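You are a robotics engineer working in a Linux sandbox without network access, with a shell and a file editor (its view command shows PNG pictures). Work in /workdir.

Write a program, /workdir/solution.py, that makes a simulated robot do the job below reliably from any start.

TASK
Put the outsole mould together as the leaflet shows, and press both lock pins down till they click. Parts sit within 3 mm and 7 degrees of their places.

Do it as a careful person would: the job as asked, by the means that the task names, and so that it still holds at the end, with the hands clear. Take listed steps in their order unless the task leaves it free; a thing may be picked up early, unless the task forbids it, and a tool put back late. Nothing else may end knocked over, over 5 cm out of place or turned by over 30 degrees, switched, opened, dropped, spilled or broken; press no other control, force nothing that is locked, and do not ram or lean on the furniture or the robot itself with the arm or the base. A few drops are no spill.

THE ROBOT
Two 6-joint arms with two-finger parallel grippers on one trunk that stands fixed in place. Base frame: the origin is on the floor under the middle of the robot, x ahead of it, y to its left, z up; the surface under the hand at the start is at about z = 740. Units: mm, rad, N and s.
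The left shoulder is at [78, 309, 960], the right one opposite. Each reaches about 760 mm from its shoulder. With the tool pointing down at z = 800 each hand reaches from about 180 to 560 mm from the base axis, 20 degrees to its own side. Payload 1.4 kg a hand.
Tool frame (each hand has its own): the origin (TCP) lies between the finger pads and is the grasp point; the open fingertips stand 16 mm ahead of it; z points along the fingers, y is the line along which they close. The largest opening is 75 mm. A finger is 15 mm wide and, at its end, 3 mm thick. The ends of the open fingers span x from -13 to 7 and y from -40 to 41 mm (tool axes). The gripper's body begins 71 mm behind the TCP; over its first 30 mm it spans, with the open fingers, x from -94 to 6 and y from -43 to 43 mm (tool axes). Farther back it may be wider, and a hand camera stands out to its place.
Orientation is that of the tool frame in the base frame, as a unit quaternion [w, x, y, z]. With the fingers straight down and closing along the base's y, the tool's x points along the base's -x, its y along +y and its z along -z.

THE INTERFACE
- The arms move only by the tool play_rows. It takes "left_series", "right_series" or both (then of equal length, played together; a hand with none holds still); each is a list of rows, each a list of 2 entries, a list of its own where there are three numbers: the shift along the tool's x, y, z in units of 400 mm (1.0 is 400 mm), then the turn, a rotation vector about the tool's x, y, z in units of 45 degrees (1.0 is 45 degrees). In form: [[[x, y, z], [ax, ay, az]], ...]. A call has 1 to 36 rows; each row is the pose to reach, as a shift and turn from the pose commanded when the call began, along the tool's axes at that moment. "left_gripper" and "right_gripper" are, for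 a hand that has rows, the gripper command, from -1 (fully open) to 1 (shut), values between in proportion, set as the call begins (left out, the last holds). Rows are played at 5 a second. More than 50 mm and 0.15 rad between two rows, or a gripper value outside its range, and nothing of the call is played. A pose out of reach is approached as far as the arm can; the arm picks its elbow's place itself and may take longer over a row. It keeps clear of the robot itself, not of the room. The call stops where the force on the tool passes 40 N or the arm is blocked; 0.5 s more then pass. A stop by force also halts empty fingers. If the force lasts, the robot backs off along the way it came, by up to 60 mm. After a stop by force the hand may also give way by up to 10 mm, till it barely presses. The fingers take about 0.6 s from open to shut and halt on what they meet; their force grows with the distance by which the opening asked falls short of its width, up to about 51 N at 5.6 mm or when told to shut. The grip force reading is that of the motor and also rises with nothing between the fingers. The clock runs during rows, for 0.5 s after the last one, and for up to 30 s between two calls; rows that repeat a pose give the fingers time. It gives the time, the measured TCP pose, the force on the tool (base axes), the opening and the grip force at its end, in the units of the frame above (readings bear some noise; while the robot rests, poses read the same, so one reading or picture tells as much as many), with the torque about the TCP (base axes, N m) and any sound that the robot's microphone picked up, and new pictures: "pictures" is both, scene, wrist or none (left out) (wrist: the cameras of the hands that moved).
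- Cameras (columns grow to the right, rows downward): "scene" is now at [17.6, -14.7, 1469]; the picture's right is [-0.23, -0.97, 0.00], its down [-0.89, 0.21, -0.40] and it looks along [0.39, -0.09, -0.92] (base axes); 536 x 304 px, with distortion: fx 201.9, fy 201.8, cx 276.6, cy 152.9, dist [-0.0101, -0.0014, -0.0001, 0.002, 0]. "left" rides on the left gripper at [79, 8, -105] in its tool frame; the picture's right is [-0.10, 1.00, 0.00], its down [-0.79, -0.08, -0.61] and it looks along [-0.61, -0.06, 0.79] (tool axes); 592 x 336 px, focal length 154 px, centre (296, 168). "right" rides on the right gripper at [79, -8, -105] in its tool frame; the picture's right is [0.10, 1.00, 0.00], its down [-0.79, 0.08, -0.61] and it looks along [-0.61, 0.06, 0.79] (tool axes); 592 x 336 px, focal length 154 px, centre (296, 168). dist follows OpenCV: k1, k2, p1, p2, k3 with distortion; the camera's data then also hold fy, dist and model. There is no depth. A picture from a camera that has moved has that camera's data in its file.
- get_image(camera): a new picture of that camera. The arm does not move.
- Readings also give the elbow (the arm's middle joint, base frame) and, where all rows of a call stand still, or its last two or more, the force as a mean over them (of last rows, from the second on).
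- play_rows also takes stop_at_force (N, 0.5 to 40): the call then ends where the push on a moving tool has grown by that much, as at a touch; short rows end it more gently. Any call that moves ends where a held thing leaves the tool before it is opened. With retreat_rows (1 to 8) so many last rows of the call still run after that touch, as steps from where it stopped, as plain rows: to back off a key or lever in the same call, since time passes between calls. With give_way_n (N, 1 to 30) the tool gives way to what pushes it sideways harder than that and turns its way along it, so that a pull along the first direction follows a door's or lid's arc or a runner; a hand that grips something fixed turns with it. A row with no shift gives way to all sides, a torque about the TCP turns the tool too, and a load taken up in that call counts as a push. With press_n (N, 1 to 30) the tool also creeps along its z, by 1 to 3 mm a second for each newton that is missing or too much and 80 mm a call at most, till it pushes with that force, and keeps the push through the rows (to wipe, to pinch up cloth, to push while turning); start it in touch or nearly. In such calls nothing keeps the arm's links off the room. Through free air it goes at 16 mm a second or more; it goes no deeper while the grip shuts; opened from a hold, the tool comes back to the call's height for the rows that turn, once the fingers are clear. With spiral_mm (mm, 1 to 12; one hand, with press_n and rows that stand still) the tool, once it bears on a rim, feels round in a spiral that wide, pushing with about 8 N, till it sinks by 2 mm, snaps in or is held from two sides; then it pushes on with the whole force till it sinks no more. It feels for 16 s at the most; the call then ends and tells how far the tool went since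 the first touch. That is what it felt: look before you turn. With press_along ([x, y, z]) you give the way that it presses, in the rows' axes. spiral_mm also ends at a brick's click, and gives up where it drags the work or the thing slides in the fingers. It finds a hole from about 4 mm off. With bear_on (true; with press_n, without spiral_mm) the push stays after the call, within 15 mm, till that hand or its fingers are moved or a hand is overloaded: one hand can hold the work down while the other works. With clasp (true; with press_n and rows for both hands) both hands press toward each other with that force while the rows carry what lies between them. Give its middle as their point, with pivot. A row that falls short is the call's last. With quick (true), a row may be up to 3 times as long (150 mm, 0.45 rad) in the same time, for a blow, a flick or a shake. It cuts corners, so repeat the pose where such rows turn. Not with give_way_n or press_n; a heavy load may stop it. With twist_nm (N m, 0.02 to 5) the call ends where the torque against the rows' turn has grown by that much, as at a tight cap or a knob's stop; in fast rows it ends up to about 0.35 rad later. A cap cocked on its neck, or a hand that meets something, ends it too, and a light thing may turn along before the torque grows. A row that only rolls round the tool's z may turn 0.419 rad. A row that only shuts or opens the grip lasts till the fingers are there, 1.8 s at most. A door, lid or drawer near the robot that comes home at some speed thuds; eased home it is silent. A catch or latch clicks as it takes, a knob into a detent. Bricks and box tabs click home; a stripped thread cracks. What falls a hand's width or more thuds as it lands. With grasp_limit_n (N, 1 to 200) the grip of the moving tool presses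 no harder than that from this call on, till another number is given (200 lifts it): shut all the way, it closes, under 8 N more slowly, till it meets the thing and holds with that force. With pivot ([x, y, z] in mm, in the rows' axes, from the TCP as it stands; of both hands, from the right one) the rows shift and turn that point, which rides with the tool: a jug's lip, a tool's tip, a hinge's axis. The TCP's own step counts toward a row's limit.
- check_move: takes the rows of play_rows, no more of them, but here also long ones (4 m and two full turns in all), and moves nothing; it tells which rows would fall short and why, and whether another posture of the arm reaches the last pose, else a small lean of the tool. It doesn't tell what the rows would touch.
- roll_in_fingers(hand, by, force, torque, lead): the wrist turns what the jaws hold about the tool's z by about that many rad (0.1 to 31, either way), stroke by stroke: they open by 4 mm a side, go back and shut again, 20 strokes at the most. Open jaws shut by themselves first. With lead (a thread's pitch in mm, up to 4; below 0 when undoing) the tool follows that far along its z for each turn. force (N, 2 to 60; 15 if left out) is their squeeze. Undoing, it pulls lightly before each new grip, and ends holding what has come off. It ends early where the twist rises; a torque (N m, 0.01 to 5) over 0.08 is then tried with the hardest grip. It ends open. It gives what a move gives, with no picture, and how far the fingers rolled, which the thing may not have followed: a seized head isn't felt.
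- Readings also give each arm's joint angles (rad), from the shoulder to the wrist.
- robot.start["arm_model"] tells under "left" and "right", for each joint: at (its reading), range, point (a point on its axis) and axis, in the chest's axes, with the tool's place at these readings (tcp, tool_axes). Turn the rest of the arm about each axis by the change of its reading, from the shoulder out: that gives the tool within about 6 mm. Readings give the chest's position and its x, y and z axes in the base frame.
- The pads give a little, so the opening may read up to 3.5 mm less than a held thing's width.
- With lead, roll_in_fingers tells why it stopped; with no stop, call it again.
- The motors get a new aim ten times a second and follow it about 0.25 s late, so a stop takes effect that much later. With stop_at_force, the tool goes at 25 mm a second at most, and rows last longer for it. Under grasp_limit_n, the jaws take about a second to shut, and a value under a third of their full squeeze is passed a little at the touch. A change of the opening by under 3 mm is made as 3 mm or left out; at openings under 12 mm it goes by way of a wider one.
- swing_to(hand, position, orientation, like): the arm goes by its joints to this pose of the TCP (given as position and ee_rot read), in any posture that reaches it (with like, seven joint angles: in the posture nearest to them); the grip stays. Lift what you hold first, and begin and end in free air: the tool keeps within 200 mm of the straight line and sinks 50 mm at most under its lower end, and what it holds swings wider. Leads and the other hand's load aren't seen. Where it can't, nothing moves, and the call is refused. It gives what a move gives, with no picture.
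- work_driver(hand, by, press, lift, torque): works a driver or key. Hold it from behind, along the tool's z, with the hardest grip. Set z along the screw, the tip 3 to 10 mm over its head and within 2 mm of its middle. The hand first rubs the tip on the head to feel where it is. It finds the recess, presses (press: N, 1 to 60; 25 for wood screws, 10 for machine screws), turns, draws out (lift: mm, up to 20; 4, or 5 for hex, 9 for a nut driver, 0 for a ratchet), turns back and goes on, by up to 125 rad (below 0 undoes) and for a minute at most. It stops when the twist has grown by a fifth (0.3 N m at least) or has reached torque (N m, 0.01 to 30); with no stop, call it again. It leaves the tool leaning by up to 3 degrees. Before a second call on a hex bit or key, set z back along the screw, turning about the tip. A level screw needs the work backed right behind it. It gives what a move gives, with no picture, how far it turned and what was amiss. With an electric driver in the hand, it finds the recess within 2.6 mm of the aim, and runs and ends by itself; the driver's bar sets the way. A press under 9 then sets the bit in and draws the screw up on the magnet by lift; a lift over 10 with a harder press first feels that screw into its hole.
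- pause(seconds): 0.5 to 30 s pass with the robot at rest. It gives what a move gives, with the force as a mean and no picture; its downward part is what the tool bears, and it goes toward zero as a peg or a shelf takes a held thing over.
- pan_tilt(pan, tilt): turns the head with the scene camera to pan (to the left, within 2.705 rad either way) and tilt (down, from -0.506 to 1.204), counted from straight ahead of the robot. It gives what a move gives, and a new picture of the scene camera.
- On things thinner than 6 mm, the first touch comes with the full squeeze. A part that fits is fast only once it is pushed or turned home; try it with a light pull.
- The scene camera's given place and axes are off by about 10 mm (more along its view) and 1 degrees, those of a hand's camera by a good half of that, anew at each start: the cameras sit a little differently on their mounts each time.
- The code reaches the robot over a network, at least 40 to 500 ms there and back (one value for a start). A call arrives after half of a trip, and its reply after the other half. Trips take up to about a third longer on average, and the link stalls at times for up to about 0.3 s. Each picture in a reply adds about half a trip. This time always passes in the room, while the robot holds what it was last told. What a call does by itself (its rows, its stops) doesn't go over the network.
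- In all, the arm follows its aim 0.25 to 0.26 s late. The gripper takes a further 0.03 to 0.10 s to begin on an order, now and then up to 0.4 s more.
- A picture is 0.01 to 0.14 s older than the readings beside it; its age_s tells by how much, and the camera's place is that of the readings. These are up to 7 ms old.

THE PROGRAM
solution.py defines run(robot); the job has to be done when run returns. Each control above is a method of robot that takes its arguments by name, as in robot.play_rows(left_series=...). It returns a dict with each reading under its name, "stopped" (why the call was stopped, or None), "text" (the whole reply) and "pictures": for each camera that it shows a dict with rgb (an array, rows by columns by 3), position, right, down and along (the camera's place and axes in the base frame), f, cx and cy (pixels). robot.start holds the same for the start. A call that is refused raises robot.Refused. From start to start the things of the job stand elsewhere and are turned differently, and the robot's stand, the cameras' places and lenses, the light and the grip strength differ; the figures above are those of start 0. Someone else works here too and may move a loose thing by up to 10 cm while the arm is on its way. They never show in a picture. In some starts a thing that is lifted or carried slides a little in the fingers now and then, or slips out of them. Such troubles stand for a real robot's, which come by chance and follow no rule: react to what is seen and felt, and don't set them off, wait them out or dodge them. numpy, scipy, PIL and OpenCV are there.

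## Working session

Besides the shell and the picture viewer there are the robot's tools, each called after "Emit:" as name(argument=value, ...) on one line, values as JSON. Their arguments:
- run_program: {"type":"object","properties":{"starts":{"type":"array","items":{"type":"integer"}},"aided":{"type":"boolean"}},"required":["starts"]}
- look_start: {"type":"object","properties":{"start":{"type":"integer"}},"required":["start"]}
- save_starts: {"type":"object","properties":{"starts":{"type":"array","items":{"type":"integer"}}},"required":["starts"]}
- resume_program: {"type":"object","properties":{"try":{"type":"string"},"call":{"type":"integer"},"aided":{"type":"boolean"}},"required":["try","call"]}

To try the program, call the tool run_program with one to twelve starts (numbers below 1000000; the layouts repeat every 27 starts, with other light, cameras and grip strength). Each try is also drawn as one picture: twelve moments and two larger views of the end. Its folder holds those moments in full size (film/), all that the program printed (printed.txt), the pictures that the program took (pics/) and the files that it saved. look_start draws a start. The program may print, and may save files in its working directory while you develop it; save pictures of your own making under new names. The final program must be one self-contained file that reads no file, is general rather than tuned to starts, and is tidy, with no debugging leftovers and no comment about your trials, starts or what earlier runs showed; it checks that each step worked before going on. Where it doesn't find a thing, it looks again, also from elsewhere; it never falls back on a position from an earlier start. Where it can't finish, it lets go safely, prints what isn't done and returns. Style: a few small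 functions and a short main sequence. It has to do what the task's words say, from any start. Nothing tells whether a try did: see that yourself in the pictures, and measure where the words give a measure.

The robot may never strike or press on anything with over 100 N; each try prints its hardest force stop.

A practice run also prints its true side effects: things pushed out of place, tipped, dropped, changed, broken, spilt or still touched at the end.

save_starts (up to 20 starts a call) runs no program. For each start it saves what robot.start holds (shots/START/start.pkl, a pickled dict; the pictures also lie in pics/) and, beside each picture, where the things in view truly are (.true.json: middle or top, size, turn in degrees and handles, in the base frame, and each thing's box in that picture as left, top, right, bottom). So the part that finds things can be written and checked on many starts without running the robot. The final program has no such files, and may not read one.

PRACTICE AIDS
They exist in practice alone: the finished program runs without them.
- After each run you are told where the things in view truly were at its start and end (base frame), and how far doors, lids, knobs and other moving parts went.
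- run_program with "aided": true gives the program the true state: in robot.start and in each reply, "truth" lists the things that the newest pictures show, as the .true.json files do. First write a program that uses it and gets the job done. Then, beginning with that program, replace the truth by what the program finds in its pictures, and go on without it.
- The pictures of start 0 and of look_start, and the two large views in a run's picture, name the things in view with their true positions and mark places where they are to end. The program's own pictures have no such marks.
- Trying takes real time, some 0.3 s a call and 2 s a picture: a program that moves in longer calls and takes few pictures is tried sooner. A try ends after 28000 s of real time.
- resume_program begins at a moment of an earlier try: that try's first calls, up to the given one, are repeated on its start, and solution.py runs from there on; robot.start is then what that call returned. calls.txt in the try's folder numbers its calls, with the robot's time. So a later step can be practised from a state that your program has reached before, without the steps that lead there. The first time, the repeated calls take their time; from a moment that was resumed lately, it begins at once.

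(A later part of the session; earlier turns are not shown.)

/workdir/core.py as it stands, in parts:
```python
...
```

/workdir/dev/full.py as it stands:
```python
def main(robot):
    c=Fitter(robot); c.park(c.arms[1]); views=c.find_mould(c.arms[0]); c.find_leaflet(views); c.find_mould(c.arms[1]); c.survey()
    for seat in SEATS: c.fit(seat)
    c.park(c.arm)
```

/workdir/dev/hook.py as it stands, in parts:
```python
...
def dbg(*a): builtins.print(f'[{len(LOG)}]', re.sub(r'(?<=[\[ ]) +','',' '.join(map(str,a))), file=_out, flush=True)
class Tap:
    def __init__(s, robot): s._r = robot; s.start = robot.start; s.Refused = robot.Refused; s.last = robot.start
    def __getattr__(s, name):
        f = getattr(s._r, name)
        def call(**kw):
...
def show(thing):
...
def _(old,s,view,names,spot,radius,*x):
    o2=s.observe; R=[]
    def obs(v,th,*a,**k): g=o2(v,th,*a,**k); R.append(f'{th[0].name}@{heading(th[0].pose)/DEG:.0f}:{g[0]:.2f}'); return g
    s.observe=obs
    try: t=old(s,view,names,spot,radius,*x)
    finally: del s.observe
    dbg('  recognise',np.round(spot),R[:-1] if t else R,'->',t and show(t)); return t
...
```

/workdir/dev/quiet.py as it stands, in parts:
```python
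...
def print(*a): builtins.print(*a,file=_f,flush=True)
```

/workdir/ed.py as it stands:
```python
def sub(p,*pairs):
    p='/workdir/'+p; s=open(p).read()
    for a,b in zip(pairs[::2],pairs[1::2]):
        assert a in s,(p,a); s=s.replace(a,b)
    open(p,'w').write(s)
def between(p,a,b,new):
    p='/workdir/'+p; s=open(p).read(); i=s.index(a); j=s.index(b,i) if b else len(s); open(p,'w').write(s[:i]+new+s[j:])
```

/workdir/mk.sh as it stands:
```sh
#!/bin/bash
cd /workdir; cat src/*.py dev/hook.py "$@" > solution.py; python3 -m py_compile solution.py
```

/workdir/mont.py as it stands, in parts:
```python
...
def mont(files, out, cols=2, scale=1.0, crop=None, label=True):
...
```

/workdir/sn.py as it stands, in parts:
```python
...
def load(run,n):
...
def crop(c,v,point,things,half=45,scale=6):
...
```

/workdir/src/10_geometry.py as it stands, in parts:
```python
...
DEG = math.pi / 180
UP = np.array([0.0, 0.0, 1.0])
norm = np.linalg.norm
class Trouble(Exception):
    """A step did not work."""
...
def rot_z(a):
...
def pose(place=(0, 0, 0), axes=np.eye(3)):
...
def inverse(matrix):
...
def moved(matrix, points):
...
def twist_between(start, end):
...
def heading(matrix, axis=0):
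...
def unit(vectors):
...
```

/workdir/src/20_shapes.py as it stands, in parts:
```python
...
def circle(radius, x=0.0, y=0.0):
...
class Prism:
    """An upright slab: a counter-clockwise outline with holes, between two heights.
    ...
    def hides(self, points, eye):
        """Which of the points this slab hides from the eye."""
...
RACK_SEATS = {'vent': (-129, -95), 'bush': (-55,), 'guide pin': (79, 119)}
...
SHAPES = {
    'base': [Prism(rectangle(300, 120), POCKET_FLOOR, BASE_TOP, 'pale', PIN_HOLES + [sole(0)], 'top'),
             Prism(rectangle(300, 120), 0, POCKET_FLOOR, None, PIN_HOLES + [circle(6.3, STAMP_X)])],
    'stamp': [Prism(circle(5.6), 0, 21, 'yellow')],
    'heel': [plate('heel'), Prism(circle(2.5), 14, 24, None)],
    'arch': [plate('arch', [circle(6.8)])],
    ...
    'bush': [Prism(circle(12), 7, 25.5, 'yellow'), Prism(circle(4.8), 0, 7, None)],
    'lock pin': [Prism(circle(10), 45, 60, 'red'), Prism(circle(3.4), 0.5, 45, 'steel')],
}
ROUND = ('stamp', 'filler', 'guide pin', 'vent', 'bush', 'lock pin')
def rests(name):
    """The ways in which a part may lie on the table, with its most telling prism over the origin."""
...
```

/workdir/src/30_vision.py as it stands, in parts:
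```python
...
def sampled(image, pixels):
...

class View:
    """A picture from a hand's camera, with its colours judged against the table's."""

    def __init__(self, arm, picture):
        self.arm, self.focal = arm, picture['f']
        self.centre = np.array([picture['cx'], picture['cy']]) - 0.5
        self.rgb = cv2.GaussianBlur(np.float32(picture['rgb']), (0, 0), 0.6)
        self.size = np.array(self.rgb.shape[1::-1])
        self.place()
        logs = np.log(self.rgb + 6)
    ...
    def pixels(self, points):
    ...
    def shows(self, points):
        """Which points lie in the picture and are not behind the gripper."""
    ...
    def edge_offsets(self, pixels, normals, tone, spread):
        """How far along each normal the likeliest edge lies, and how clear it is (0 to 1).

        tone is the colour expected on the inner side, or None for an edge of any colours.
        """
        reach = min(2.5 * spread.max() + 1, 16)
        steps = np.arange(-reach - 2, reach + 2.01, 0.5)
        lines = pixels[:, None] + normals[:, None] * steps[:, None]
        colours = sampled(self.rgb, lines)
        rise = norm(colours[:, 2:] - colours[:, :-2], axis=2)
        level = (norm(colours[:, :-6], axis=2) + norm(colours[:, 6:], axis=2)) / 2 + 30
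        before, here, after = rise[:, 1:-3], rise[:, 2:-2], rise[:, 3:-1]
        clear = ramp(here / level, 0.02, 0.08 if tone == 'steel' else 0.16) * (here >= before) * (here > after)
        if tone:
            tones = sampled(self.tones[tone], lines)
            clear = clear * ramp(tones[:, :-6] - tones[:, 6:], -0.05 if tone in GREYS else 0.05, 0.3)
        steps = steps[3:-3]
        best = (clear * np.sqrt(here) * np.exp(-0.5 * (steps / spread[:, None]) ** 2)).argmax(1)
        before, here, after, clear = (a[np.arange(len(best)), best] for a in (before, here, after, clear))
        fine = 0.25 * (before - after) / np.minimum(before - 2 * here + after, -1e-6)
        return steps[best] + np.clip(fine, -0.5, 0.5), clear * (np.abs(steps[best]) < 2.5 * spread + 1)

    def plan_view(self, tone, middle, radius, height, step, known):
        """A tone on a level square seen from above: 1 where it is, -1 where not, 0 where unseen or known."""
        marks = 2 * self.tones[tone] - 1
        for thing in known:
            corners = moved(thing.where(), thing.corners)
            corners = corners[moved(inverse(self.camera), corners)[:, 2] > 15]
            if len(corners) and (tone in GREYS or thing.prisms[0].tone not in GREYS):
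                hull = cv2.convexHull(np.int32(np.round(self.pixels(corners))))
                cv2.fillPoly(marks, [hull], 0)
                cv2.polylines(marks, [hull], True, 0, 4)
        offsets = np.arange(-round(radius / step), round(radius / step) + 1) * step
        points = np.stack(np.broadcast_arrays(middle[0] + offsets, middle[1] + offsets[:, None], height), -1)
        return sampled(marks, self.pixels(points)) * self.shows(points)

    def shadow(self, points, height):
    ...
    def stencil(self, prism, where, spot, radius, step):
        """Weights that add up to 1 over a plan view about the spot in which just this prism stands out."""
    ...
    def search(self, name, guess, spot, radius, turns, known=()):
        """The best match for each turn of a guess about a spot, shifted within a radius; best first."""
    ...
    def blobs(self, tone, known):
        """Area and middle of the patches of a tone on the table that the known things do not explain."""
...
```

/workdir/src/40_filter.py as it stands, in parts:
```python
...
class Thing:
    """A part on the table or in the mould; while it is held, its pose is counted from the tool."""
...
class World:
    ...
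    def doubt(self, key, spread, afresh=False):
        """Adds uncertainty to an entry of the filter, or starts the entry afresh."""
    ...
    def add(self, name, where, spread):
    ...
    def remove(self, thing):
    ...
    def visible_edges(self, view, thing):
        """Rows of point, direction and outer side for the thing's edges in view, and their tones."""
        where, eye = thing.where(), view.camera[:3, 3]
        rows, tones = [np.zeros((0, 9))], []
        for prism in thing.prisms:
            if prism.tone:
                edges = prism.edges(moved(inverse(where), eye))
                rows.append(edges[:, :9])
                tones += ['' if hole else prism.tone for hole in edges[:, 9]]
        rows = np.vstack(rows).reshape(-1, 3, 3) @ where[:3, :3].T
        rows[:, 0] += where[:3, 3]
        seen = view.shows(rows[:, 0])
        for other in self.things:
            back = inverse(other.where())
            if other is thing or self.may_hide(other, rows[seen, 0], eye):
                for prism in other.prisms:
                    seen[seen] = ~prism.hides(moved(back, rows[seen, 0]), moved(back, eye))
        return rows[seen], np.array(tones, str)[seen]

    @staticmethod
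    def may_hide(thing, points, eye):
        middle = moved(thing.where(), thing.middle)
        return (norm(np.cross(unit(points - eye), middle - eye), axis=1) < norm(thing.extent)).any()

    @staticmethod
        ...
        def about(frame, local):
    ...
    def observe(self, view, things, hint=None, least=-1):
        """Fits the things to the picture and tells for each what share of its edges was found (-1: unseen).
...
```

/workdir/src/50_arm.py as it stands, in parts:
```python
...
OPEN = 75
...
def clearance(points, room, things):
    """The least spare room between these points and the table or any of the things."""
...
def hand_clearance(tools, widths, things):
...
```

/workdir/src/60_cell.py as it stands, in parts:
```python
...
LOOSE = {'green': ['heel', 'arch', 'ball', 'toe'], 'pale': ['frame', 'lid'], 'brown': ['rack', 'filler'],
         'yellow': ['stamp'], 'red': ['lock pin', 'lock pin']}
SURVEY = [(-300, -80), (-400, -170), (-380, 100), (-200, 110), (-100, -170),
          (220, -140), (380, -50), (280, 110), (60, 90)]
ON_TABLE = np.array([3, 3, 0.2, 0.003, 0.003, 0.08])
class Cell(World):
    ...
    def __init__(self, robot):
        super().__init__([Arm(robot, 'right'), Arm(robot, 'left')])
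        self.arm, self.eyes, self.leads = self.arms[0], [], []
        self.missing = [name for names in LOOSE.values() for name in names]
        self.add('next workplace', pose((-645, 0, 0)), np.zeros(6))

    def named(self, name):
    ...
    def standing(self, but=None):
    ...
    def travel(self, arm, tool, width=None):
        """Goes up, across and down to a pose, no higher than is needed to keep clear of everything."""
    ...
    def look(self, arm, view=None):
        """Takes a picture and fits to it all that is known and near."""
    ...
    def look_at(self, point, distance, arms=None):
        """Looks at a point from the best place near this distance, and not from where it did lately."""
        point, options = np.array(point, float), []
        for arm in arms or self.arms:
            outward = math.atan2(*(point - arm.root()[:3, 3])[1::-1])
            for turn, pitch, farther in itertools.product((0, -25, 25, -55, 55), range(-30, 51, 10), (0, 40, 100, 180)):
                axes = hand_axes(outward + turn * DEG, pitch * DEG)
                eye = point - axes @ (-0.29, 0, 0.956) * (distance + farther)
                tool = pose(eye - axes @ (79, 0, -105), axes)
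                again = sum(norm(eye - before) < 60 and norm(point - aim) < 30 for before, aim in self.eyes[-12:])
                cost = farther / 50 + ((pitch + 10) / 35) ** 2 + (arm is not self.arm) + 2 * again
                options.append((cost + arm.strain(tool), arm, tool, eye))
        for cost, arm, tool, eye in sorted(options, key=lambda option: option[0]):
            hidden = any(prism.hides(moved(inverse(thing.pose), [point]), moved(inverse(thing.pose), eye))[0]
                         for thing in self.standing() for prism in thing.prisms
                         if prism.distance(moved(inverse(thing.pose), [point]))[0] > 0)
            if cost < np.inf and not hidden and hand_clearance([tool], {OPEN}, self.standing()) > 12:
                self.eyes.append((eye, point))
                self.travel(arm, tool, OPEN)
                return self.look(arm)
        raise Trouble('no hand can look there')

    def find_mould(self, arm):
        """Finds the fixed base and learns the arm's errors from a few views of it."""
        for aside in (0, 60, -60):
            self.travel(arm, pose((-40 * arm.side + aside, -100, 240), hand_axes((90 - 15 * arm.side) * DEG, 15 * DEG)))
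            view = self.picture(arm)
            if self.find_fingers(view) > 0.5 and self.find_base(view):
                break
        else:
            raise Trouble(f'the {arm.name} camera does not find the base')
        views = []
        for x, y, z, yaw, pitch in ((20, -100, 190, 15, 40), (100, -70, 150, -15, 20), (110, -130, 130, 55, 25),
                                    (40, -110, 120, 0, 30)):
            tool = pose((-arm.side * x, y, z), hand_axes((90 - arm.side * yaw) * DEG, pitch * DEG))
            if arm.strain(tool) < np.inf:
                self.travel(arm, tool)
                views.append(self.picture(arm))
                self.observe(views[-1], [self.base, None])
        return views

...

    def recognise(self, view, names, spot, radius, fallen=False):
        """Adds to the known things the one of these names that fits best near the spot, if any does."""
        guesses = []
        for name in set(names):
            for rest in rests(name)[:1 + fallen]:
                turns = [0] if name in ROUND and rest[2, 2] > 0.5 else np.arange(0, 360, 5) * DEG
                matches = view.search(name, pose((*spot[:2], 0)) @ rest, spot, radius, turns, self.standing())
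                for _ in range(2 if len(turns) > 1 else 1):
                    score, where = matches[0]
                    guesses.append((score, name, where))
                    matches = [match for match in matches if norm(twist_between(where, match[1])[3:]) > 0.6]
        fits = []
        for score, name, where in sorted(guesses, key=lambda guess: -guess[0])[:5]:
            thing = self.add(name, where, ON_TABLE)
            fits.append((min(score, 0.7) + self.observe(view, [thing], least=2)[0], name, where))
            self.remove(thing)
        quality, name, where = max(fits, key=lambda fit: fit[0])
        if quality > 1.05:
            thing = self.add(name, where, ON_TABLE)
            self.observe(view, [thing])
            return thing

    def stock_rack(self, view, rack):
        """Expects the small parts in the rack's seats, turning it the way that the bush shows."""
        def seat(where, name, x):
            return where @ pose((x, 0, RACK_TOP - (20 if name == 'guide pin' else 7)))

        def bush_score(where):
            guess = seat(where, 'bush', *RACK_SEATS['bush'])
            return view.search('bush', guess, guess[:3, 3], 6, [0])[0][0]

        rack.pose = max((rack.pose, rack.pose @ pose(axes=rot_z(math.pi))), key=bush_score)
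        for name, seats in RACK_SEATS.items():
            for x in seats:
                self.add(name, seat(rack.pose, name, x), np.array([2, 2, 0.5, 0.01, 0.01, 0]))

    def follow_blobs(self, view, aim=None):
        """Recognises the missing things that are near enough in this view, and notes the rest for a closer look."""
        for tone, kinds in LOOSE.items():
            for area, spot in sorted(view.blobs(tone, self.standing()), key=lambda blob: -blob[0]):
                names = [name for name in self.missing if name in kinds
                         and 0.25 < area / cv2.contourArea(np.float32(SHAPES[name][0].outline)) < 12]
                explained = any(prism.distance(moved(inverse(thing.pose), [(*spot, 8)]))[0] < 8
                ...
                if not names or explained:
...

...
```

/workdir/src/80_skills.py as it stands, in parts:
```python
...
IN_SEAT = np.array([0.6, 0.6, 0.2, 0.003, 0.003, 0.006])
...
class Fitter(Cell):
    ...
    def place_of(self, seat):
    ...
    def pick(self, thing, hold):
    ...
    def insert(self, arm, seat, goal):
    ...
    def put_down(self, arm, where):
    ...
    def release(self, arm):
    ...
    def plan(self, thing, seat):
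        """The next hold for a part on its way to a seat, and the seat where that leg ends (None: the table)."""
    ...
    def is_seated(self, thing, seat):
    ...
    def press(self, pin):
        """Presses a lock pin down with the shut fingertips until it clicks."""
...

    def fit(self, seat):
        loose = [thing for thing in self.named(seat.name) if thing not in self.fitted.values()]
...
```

View /workdir/v/a.png

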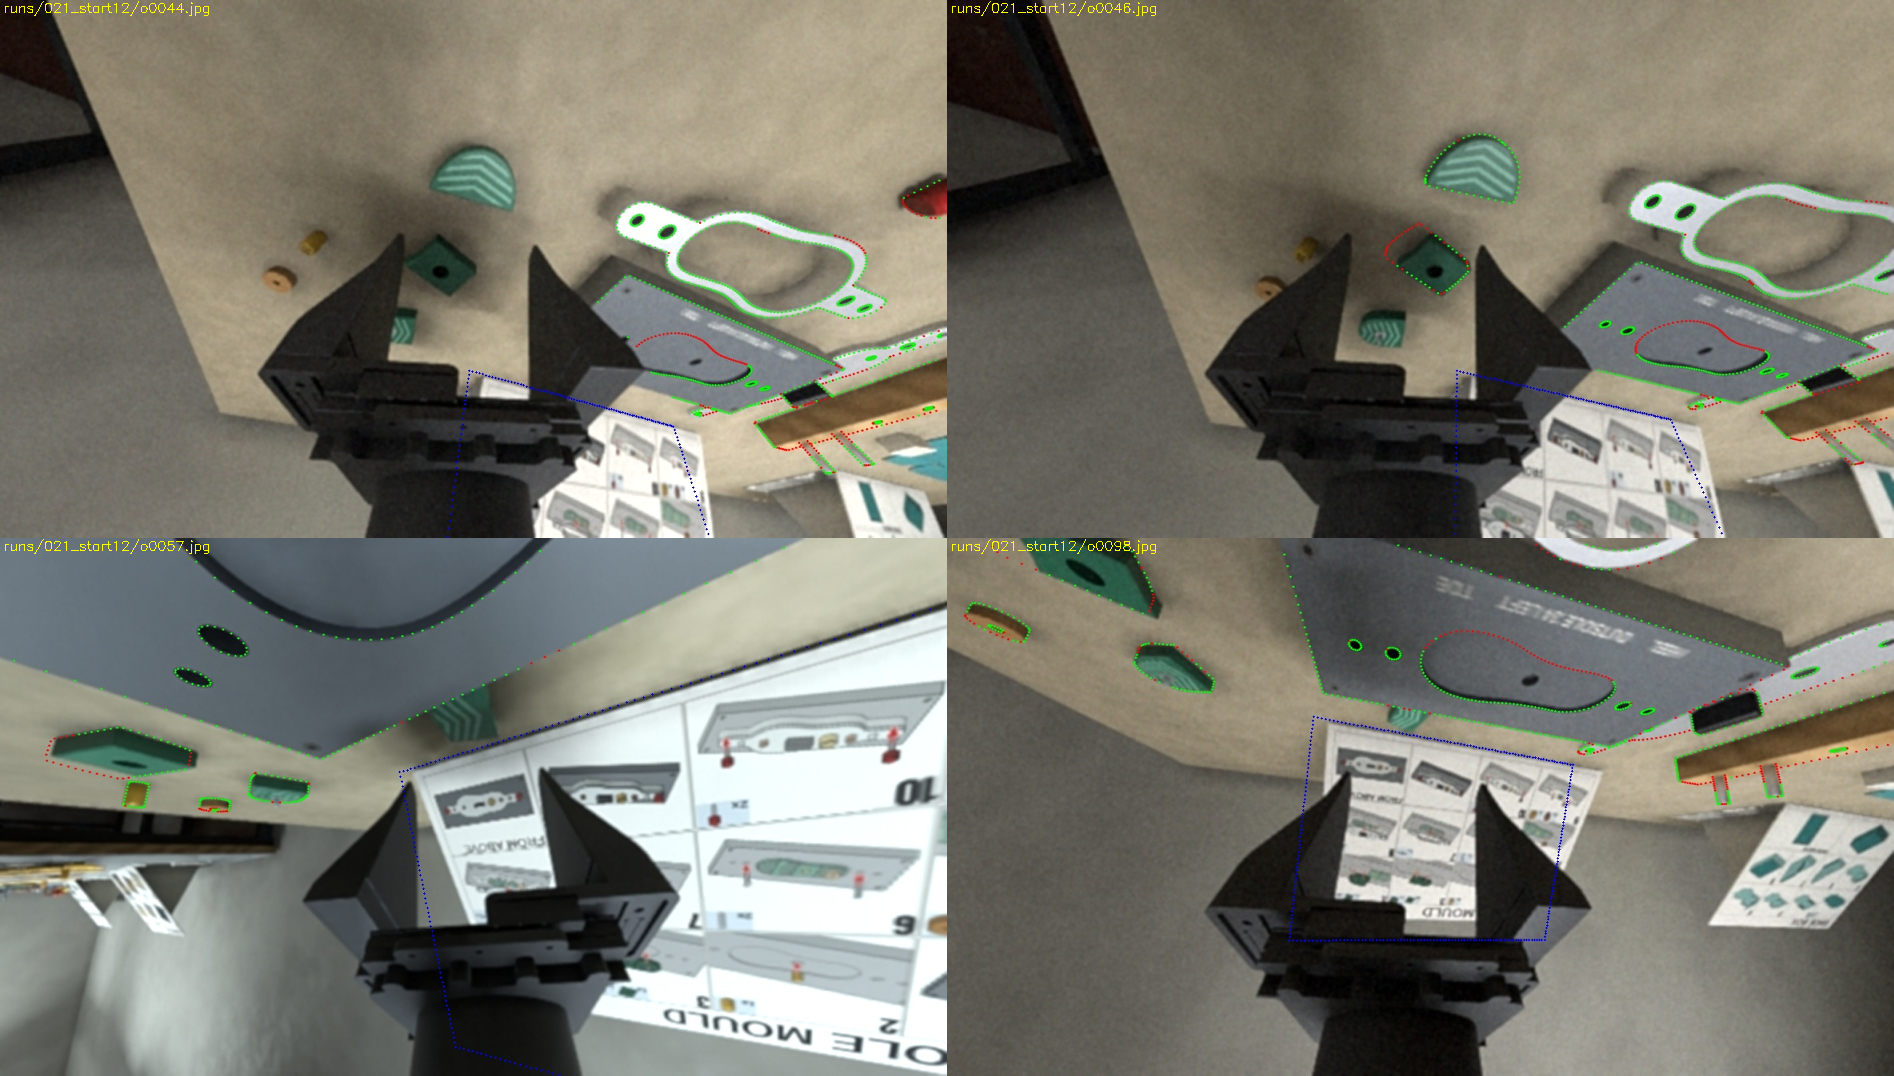

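```bash
cd /workdir && cat > t14.py <<'E'
from sn import *
c,a,v=load('021_start12',44); c.look(a,v)
spot=np.array([273,7.])
for name in LOOSE['green']:
    m=v.search(name,pose((*spot,0)),spot,16,np.arange(0,360,5)*DEG,c.standing())
    out=[]
    for _ in range(4):
        s,w=m[0]; m=[x for x in m if norm(twist_between(w,x[1])[3:])>.6]
        t=c.add(name,w,ON_TABLE); t0=time.time(); g=c.observe(v,[t],least=2)[0]; c.remove(t); out.append(f'{heading(w)/DEG:.0f}:{s:.2f}/{g:.2f}')
    print(name,out,time.time()-t0)
x,y=np.int32(v.pixels(np.array([273,7,7.])))
ims=[np.uint8(np.clip(v.rgb[...,::-1]*1.5,0,255))[y-50:y+50,x-60:x+60]]+[cv2.cvtColor(np.uint8(v.tones['green']*255),cv2.COLOR_GRAY2BGR)[y-50:y+50,x-60:x+60]]
mont(ims,'v/a.png',2,5)
E
python3 t14.py
```

```text
heel ['65:0.53/0.42', '-110:0.51/0.50', '-30:0.47/0.44', '160:0.45/0.44'] 0.023737430572509766
arch ['65:0.44/0.79', '-125:0.44/0.57', '-30:0.41/0.30', '150:0.41/0.42'] 0.02334284782409668
ball ['70:0.46/0.61', '-115:0.43/0.47', '-20:0.30/0.27', '170:0.30/0.34'] 0.022495508193969727
toe ['-110:0.47/0.38', '70:0.45/0.32', '125:0.39/0.37', '30:0.35/0.27'] 0.02223038673400879
```

View /workdir/v/a.png

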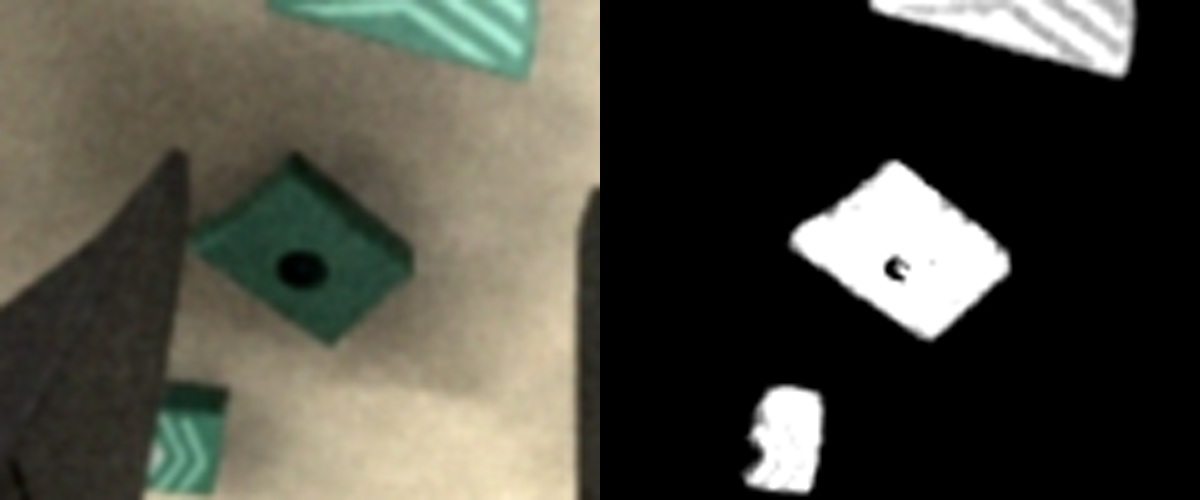

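```bash
cd /workdir && cat >> t14.py <<'E'
P=v.plan_view('green',spot,60,14,1.0,c.standing()); P2=v.plan_view('green',spot,60,14,1.0,[])
st=v.stencil(SHAPES['arch'][0],pose((*spot,0),rot_z(65*DEG)),np.array([*spot,14]),60,1.0)
f=lambda x: cv2.cvtColor(np.uint8(np.clip(x*127+128,0,255)),cv2.COLOR_GRAY2BGR)
mont([f(P),f(P2),f(np.sign(st))],'v/a.png',3,4)
print([t.name for t in c.standing()])
E
python3 t14.py | tail -1
```

```text
['base', 'next workplace', 'leaflet', 'lid', 'rack', 'vent', 'vent', 'bush', 'guide pin', 'guide pin', 'frame', 'lock pin', 'lock pin']
```

View /workdir/v/a.png

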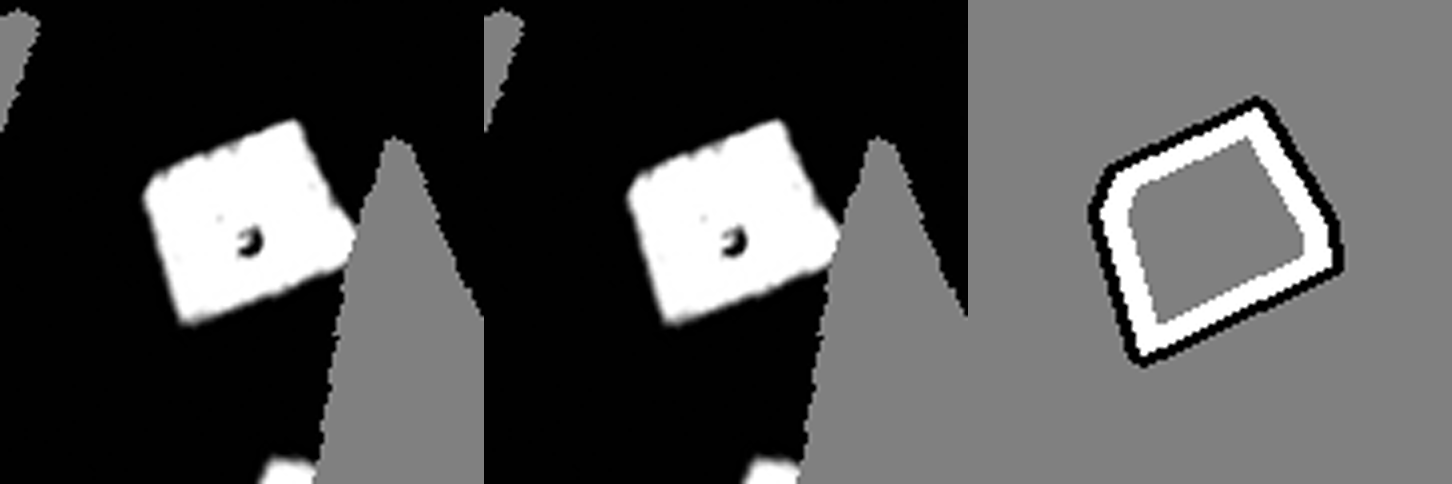

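```bash
cd /workdir && python3 - <<'E'
from ed import *
sub('src/30_vision.py','''class View:
''','''def hidden(points, eye, things):
    """Which of the points one of the things hides from the eye."""
    covered, rays = np.zeros(len(points), bool), unit(points - eye)
    for thing in things:
        back = inverse(thing.where())
        near = norm(np.cross(rays, moved(thing.where(), thing.middle) - eye), axis=1) < norm(thing.extent)
        for prism in thing.prisms if near.any() else ():
            covered[near] |= prism.hides(moved(back, points[near]), moved(back, eye))
    return covered


class View:
''','''        return sampled(marks, self.pixels(points)) * self.shows(points)
''','''        plan = sampled(marks, self.pixels(points)) * self.shows(points)
        if radius < 150:
            plan[plan < 0] *= ~hidden(points[plan < 0], self.camera[:3, 3], known)
        return plan
''')
sub('src/40_filter.py','''        for other in self.things:
            back = inverse(other.where())
            if other is thing or self.may_hide(other, rows[seen, 0], eye):
                for prism in other.prisms:
                    seen[seen] = ~prism.hides(moved(back, rows[seen, 0]), moved(back, eye))
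        return rows[seen], np.array(tones, str)[seen]

    @staticmethod
    def may_hide(thing, points, eye):
        middle = moved(thing.where(), thing.middle)
        return (norm(np.cross(unit(points - eye), middle - eye), axis=1) < norm(thing.extent)).any()
''','''        seen[seen] = ~hidden(rows[seen, 0], eye, self.things)
        return rows[seen], np.array(tones, str)[seen]
''')
between('src/60_cell.py','        for cost, arm, tool, eye in sorted(options','    def find_mould','''        round_it = point + np.array([(0, 0, 0), (22, 0, -6), (-22, 0, -6), (0, 22, -6), (0, -22, -6)])
        others = [thing for thing in self.standing() if clearance(point[None] * (1, 1, 0) + 15 * UP, np.zeros(1), [thing]) > 0]
        options = [(cost + hidden(round_it, eye, others) @ (6, 1, 1, 1, 1), arm, tool, eye)
                   for cost, arm, tool, eye in sorted(options, key=lambda option: option[0])[:120] if cost < np.inf]
        for _, arm, tool, eye in sorted(options, key=lambda option: option[0]):
            if hand_clearance([tool], {OPEN}, self.standing()) > 12:
                self.eyes.append((eye, point))
                self.travel(arm, tool, OPEN)
                return self.look(arm)
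        raise Trouble('no hand can look there')

''')
between('src/60_cell.py','    def recognise','    def stock_rack','''    def recognise(self, view, names, spot, radius):
        """The name and pose of the part that fits best near the spot, if any does."""
        fits = [(1.05, None, None)]
        for name in set(names):
            for rest in rests(name)[:1 + (name in self.fallen)]:
                turns = [0] if name in ROUND and rest[2, 2] > 0.5 else np.arange(0, 360, 5) * DEG
                matches = view.search(name, pose((*spot[:2], 0)) @ rest, spot, radius, turns, self.standing())
                for _ in range(4):
                    if matches and matches[0][0] > 0.15:
                        score, where = matches[0]
                        thing = self.add(name, where, ON_TABLE)
                        fits.append((min(0.25 + score / 2, 0.65) + self.observe(view, [thing], least=2)[0], name, where))
                        self.remove(thing)
                        matches = [match for match in matches if norm(twist_between(where, match[1])[3:]) > 0.6]
        return max(fits, key=lambda fit: fit[0])[1:]

    def forget(self, thing):
        """Counts a part as missing, to be looked for first where it was."""
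        self.note(moved(thing.where(), thing.middle)[:2], [thing.name], 300 if thing.extent[0] > 100 else 160)
        self.missing.append(thing.name)
        self.remove(thing)

    def note(self, spot, names, distance):
        self.leads.append({'spot': spot, 'names': names, 'distance': distance, 'looks': 0})

''')
between('src/60_cell.py','    def follow_blobs',None,'''    def follow_blobs(self, view, aim):
        """Recognises the missing things that are near enough in this view, and notes the rest for a closer look."""
        for tone, kinds in LOOSE.items():
            for area, spot in sorted(view.blobs(tone, self.standing()), key=lambda blob: -blob[0]):
                names = [name for name in kinds if (name in self.missing or tone == 'green')
                         and 0.25 < area / cv2.contourArea(np.float32(SHAPES[name][0].outline)) < 12]
                explained = clearance(np.array([(*spot, 9)]), np.array(8), self.standing()) < 0
                if explained or not set(names) & set(self.missing):
                    continue
                large = area > 2500 and tone != 'green'
                near = norm((*spot, 0) - view.camera[:3, 3]) < (380 if large else 230) or norm(spot - aim) < 25
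                name, where = self.recognise(view, names, spot, 60 if large else 16) if near else (None, None)
                if name in self.missing:
                    self.missing.remove(name)
                    thing = self.add(name, where, ON_TABLE)
                    self.observe(view, [thing])
                    if name == 'rack':
                        self.stock_rack(view, thing)
                elif all(norm(spot - lead['spot']) > 25 for lead in self.leads):
                    self.note(spot, names, 300 if large else 160)

    def survey(self, wanted):
        """Looks over the table until none of the wanted parts is missing; tells whether that came about."""
        spots = list(SURVEY)
        while set(wanted) & set(self.missing):
            leads = [lead for lead in self.leads if lead['looks'] < 3 and set(lead['names']) & set(self.missing) & set(wanted)
                     and (lead['distance'] > 200 or 'rack' not in self.missing)
                     and all(norm(lead['spot'] - moved(thing.pose, thing.middle)[:2]) > 20 for thing in self.standing())]
            if leads:
                lead = min(leads, key=lambda lead: 1000 * lead['looks'] + norm(lead['spot'] - self.arm.tool()[:2, 3]))
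                lead['looks'] += 1
                spot, distance = lead['spot'], lead['distance']
            elif spots:
                spot, distance = np.array(spots.pop(0)), 280
            else:
                break
            try:
                self.follow_blobs(self.look_at((*spot, 12), distance), spot)
            except Trouble:
                continue
        self.leads = []
        return not set(wanted) & set(self.missing)
''')
sub('src/60_cell.py','''         'yellow': ['stamp'], 'red': ['lock pin', 'lock pin']}''','''         'yellow': ['stamp', 'bush'], 'red': ['lock pin'], 'copper': ['vent'], 'steel': ['guide pin']}''',
'''        self.missing = [name for names in LOOSE.values() for name in names]
''','''        self.missing = [*LOOSE['green'], *LOOSE['pale'], *LOOSE['brown'], 'stamp', 'lock pin', 'lock pin']
        self.fallen = set()
''','''            for area, spot in sorted(view.blobs(tone, self.standing()), key=lambda blob: -blob[0]):
''','''            blobs = view.blobs(tone, self.standing()) if set(kinds) & set(self.missing) else []
            for area, spot in sorted(blobs, key=lambda blob: -blob[0]):
''')
between('src/80_skills.py','    def fit(self, seat):',None,'''    def loose(self, names):
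        return [thing for thing in self.things if thing.name in names and thing not in self.fitted.values()]

    def locate(self, seat):
        """Finds the part for a seat afresh, as it may have been moved or mistaken for a like one."""
        def nearest():
            return min(self.loose([seat.name]), key=lambda thing: norm(thing.pose[:2, 3] - self.place_of(seat)[:2, 3]))

        if self.loose([seat.name]):
            if nearest().pose[2, 3] > 12 or seat.name in RACK_SEATS:
                return nearest()
            self.forget(nearest())
        for _ in range(3):
            self.survey([seat.name])
            if self.loose([seat.name]):
                return nearest()
            for thing in self.loose(LOOSE['green'] if seat.name in LOOSE['green'] else []):
                self.forget(thing)
        raise Trouble(f'the {seat.name} is not to be found')

    def fit(self, seat):
        for _ in range(4):
            thing = self.locate(seat)
            hold, end = self.plan(thing, seat)
            self.pick(thing, hold)
            if end:
                self.insert(hold.arm, end, hold.goal)
            else:
                self.put_down(hold.arm, hold.goal)
            self.release(hold.arm)
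            if self.is_seated(thing, seat):
                self.fitted[seat] = thing
                if seat.name == 'lock pin':
                    self.press(thing)
                else:
                    thing.pose = self.place_of(seat)
                    self.doubt(thing, IN_SEAT, afresh=True)
                return
        raise Trouble(f'the {seat.name} is not in its place')
''')
between('dev/hook.py',"    try: t=old(s,view,names","SNAP={}",'''    try: n,w=old(s,view,names,spot,radius,*x)
    finally: del s.observe
    dbg('  recognise',np.round(spot),' '.join(sorted(R,key=lambda r:-float(r.split(':')[1]))[:3]),'->',n and show(Thing(n,w))); return n,w
''')
sub('dev/full.py','c.survey()','c.survey(c.missing)')
E
./mk.sh dev/full.py; cat > t14.py <<'E'
from sn import *
for n,spot in ((44,(273,7)),(57,(71,103)),(98,(70,110)),(50,(68,114))):
    c,a,v=load('021_start12',n)
    for t in c.named('ball'): c.remove(t)
    c.look(a,v); spot=np.array(spot,float); t0=time.time()
    for name in LOOSE['green']:
        m=v.search(name,pose((*spot,0)),spot,16,np.arange(0,360,5)*DEG,c.standing())
        out=[]
        for _ in range(4):
            s,w=m[0]; m=[x for x in m if norm(twist_between(w,x[1])[3:])>.6]
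            t=c.add(name,w,ON_TABLE); g=c.observe(v,[t],least=2)[0]; c.remove(t); out.append(f'{heading(w)/DEG:.0f}:{s:.2f}/{g:.2f}')
        print(n,name,out)
    print(time.time()-t0)
E
python3 t14.py
```

```text
44 heel ['65:0.53/0.42', '-110:0.51/0.50', '-30:0.47/0.44', '160:0.45/0.44']
44 arch ['65:0.44/0.79', '-125:0.44/0.57', '-30:0.41/0.30', '150:0.41/0.42']
44 ball ['70:0.46/0.61', '-115:0.43/0.47', '-20:0.30/0.27', '170:0.30/0.34']
44 toe ['-110:0.47/0.38', '70:0.45/0.32', '125:0.39/0.37', '30:0.35/0.27']
0.729804277420044
57 heel ['70:0.26/0.39', '160:0.26/0.36', '-85:0.21/0.17', '-50:0.20/0.23']
57 arch ['160:0.30/0.33', '-20:0.27/0.28', '65:0.25/0.33', '-100:0.22/0.26']
57 ball ['160:0.34/0.49', '-20:0.33/0.40', '65:0.23/0.26', '-100:0.20/0.34']
57 toe ['-15:0.35/0.40', '165:0.33/0.22', '90:0.28/0.22', '-160:0.24/0.15']
0.9294703006744385
98 heel ['165:0.26/0.51', '-90:0.25/0.32', '60:0.24/0.45', '95:0.22/0.33']
98 arch ['180:0.27/0.48', '0:0.26/0.55', '65:0.25/0.45', '-100:0.23/0.40']
98 ball ['170:0.30/0.68', '-5:0.26/0.70', '65:0.22/0.49', '-100:0.21/0.44']
98 toe ['-15:0.32/0.47', '165:0.30/0.62', '-140:0.24/0.29', '90:0.23/0.24']
0.9774036407470703
50 heel ['-80:0.20/0.60', '-145:0.17/0.42', '30:0.16/0.51', '130:0.16/0.60']
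50 arch ['-90:0.16/0.25', '-150:0.16/0.34', '30:0.15/0.46', '125:0.14/0.36']
50 ball ['-90:0.14/0.19', '-140:0.13/0.23', '40:0.13/0.24', '90:0.12/0.19']
50 toe ['-15:0.21/0.46', '90:0.20/0.22', '-150:0.20/0.26', '55:0.19/0.46']
0.9990384578704834
```

```bash
cd /workdir && cat > t14.py <<'E'
from sn import *
ims=[]
for n,spot in ((57,(71,103)),(98,(70,110)),(50,(68,114))):
    c,a,v=load('021_start12',n)
    for t in c.named('ball'): c.remove(t)
    c.look(a,v); print(v.camera[:3,3],c.named('leaflet')[0].pose[:3,3],heading(c.named('leaflet')[0].pose)/DEG)
    t=c.add('ball',pose((69,95,0),rot_z(165*DEG)),ON_TABLE); print(c.observe(v,[t]),t.pose[:3,3],heading(t.pose)/DEG)
    ims.append(crop(c,v,(69,95,7),[t,c.base],50,5))
    c.remove(t)
    P=v.plan_view('green',spot,60,14,1.0,c.standing()); f=lambda x: cv2.resize(cv2.cvtColor(np.uint8(np.clip(x*127+128,0,255)),cv2.COLOR_GRAY2BGR),(500,500))
    ims.append(f(P))
mont(ims[::2]+ims[1::2],'v/a.png',3,1)
E
python3 t14.py
```

```text
[  6.84 -19.2   97.6 ] [-14. 164.   0.] -2.0
[0.4253614176996052] [68.52 94.23 -0.02] 164.35153805838374
[  96.33 -144.81  162.36] [-14. 164.   0.] -2.0
[0.6993583970304046] [68.88 94.5  -0.  ] 163.3686426245639
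[158.09 -21.94  70.9 ] [-14. 164.   0.] -2.0
[0.7220126427710056] [69.04 93.7  -0.01] 162.48689471490877
```

View /workdir/v/a.png

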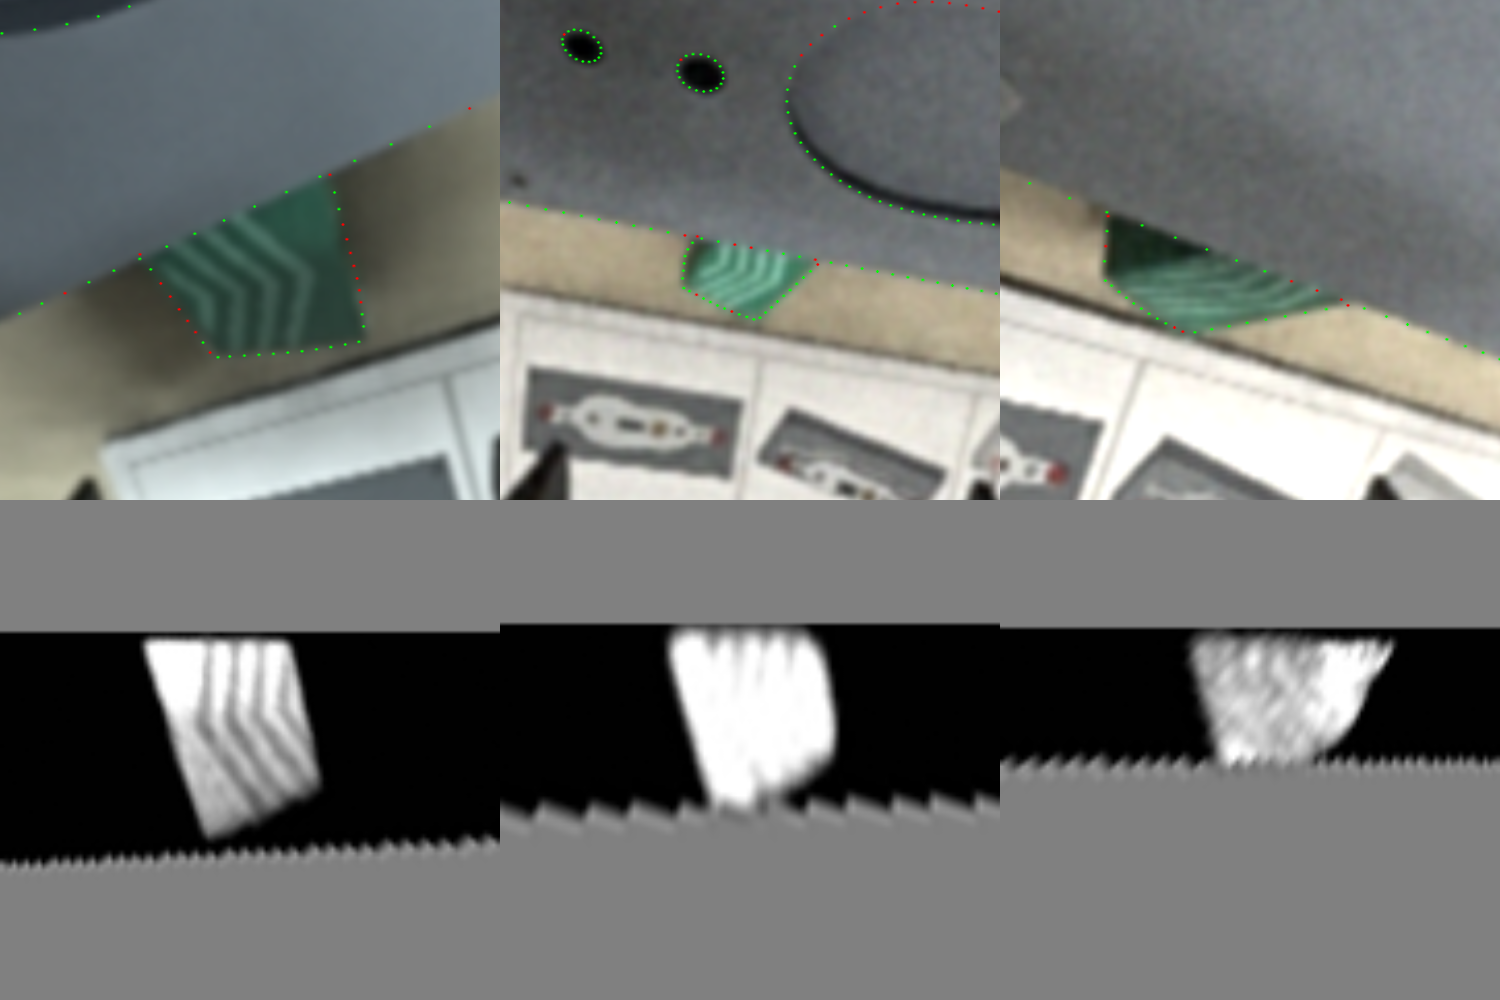

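```bash
cd /workdir && python3 - <<'E'
from ed import *
sub('src/30_vision.py',"0.02, 0.08 if tone == 'steel' else 0.16)","0.02, 0.16 if tone in ('', 'pale', 'paper', 'dark') else 0.07)")
E
python3 t14.py; cat > t15.py <<'E'
from sn import *
ims=[]
for n in (27,29,31,33,35,69):
    c,a,v=load('021_start12',n); c.look(a,v)
    for t in c.named('lock pin'):
        if v.shares[t]>0: print(n,v.shares[t]); ims.append(crop(c,v,moved(t.pose,(0,0,38)),[t],45,5))
mont(ims,'v/a.png',4,1)
E
python3 t15.py
```

```text
[  6.84 -19.19  97.61] [-14. 164.   0.] -2.0
[0.6347566042095423] [68.49 94.32 -0.02] 164.41670362371244
[  96.31 -144.82  162.36] [-14. 164.   0.] -2.0
[0.8838792767907891] [68.9  94.2  -0.01] 164.0810407628549
[158.09 -21.94  70.89] [-14. 164.   0.] -2.0
[0.8150253053754568] [69.15 93.55 -0.01] 162.84992418903133
29 0.5596145198126382
33 0.6060490667819977
35 0.49540147887943664
69 0.5768124944253389
69 0.7470801168038875
```

View /workdir/v/a.png

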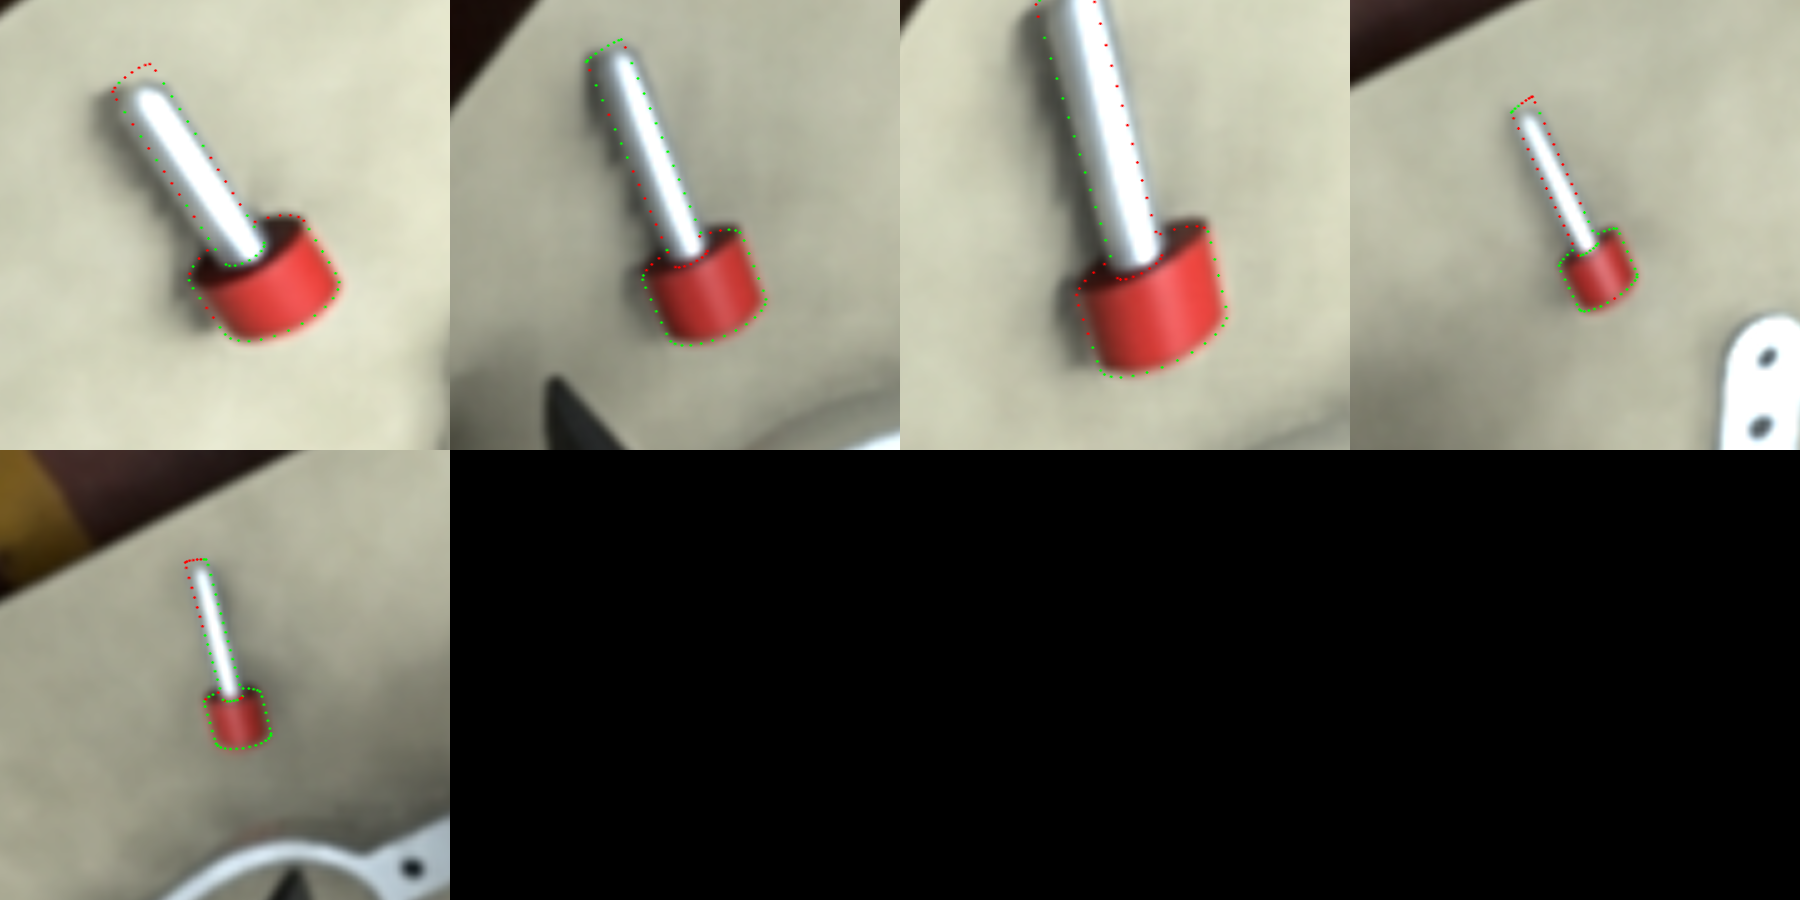

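```bash
cd /workdir && python3 - <<'E'
from ed import *
sub('src/20_shapes.py',"Prism(circle(3.4), 0.5, 45, 'steel')]","Prism(circle(3.4), 2, 45, 'steel')]")
E
./mk.sh dev/full.py
```

```text
(no output)
```

Emit:
run_program(starts=[12], aided=true)

```text
start 12: the program ran to its end; ended at 364 s after 179 calls; force stops 0; side effects: none; picture: runs/022_start12/film.png
truly, at the start (base frame, mm): heel tread plate middle [645.0, -183.0, 752.0], turned 101.0 degrees; arch tread plate middle [553.0, -162.0, 747.0], turned -21.0 degrees; ball tread plate middle [642.0, 41.0, 747.0], turned 75.0 degrees; toe tread plate middle [473.0, -168.0, 747.0], turned -172.0 degrees; size stamp middle [570.0, -261.0, 750.0], turned -20.0 degrees; heel filler middle [630.0, -289.0, 745.0], turned -98.0 degrees; mould frame middle [443.0, 57.0, 751.0], turned 95.0 degrees; mould lid middle [536.0, 306.0, 755.0], turned -11.0 degrees; guide pin middle [617.0, 435.0, 782.0], turned -90.0 degrees; air vent middle [403.0, 435.0, 776.0], turned -90.0 degrees; guide pin middle [577.0, 435.0, 782.0], turned -90.0 degrees; air vent middle [369.0, 435.0, 776.0], turned -90.0 degrees; pouring bush middle [443.0, 435.0, 779.0], turned -90.0 degrees; lock pin middle [340.0, 123.0, 750.0], turned -110.0 degrees; lock pin middle [350.0, 277.0, 750.0], turned 102.0 degrees; yellow sandal middle [427.0, 695.0, 760.0], turned -5.0 degrees
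truly, at the end (base frame, mm): heel tread plate middle [546.0, 152.0, 778.0], turned -111.0 degrees; arch tread plate middle [554.0, 98.0, 778.0], turned -137.0 degrees; ball tread plate middle [642.0, 41.0, 747.0], turned 75.0 degrees; toe tread plate middle [473.0, -168.0, 747.0], turned -172.0 degrees; size stamp middle [558.0, 111.0, 769.0], turned 31.0 degrees; heel filler middle [630.0, -289.0, 745.0], turned -98.0 degrees; mould frame middle [443.0, 57.0, 751.0], turned 95.0 degrees; mould lid middle [536.0, 306.0, 755.0], turned -11.0 degrees; lock pin middle [364.0, 202.0, 750.0], turned 154.0 degrees; lock pin middle [350.0, 277.0, 750.0], turned 102.0 degrees; mould leaflet middle [803.0, 155.0, 873.0], turned -91.0 degrees
truly, parts that move: shoe box lid flap turns from 90 (shut) to 0 (open) degrees: 0 at the start, 0 to 0 on the way, 0 at the end
, width)
    ~~~~~~~~~^^^^^^^^^^^^^
  File "solution.py", line 828, in play
    raise Trouble(f"the {self.name} arm was stopped: {reply['stopped']}")
<run_path>.Trouble: the left arm was stopped: stopped in row 21 (left hand): the held thing left the tool; the commanded pose is now the measured one
```

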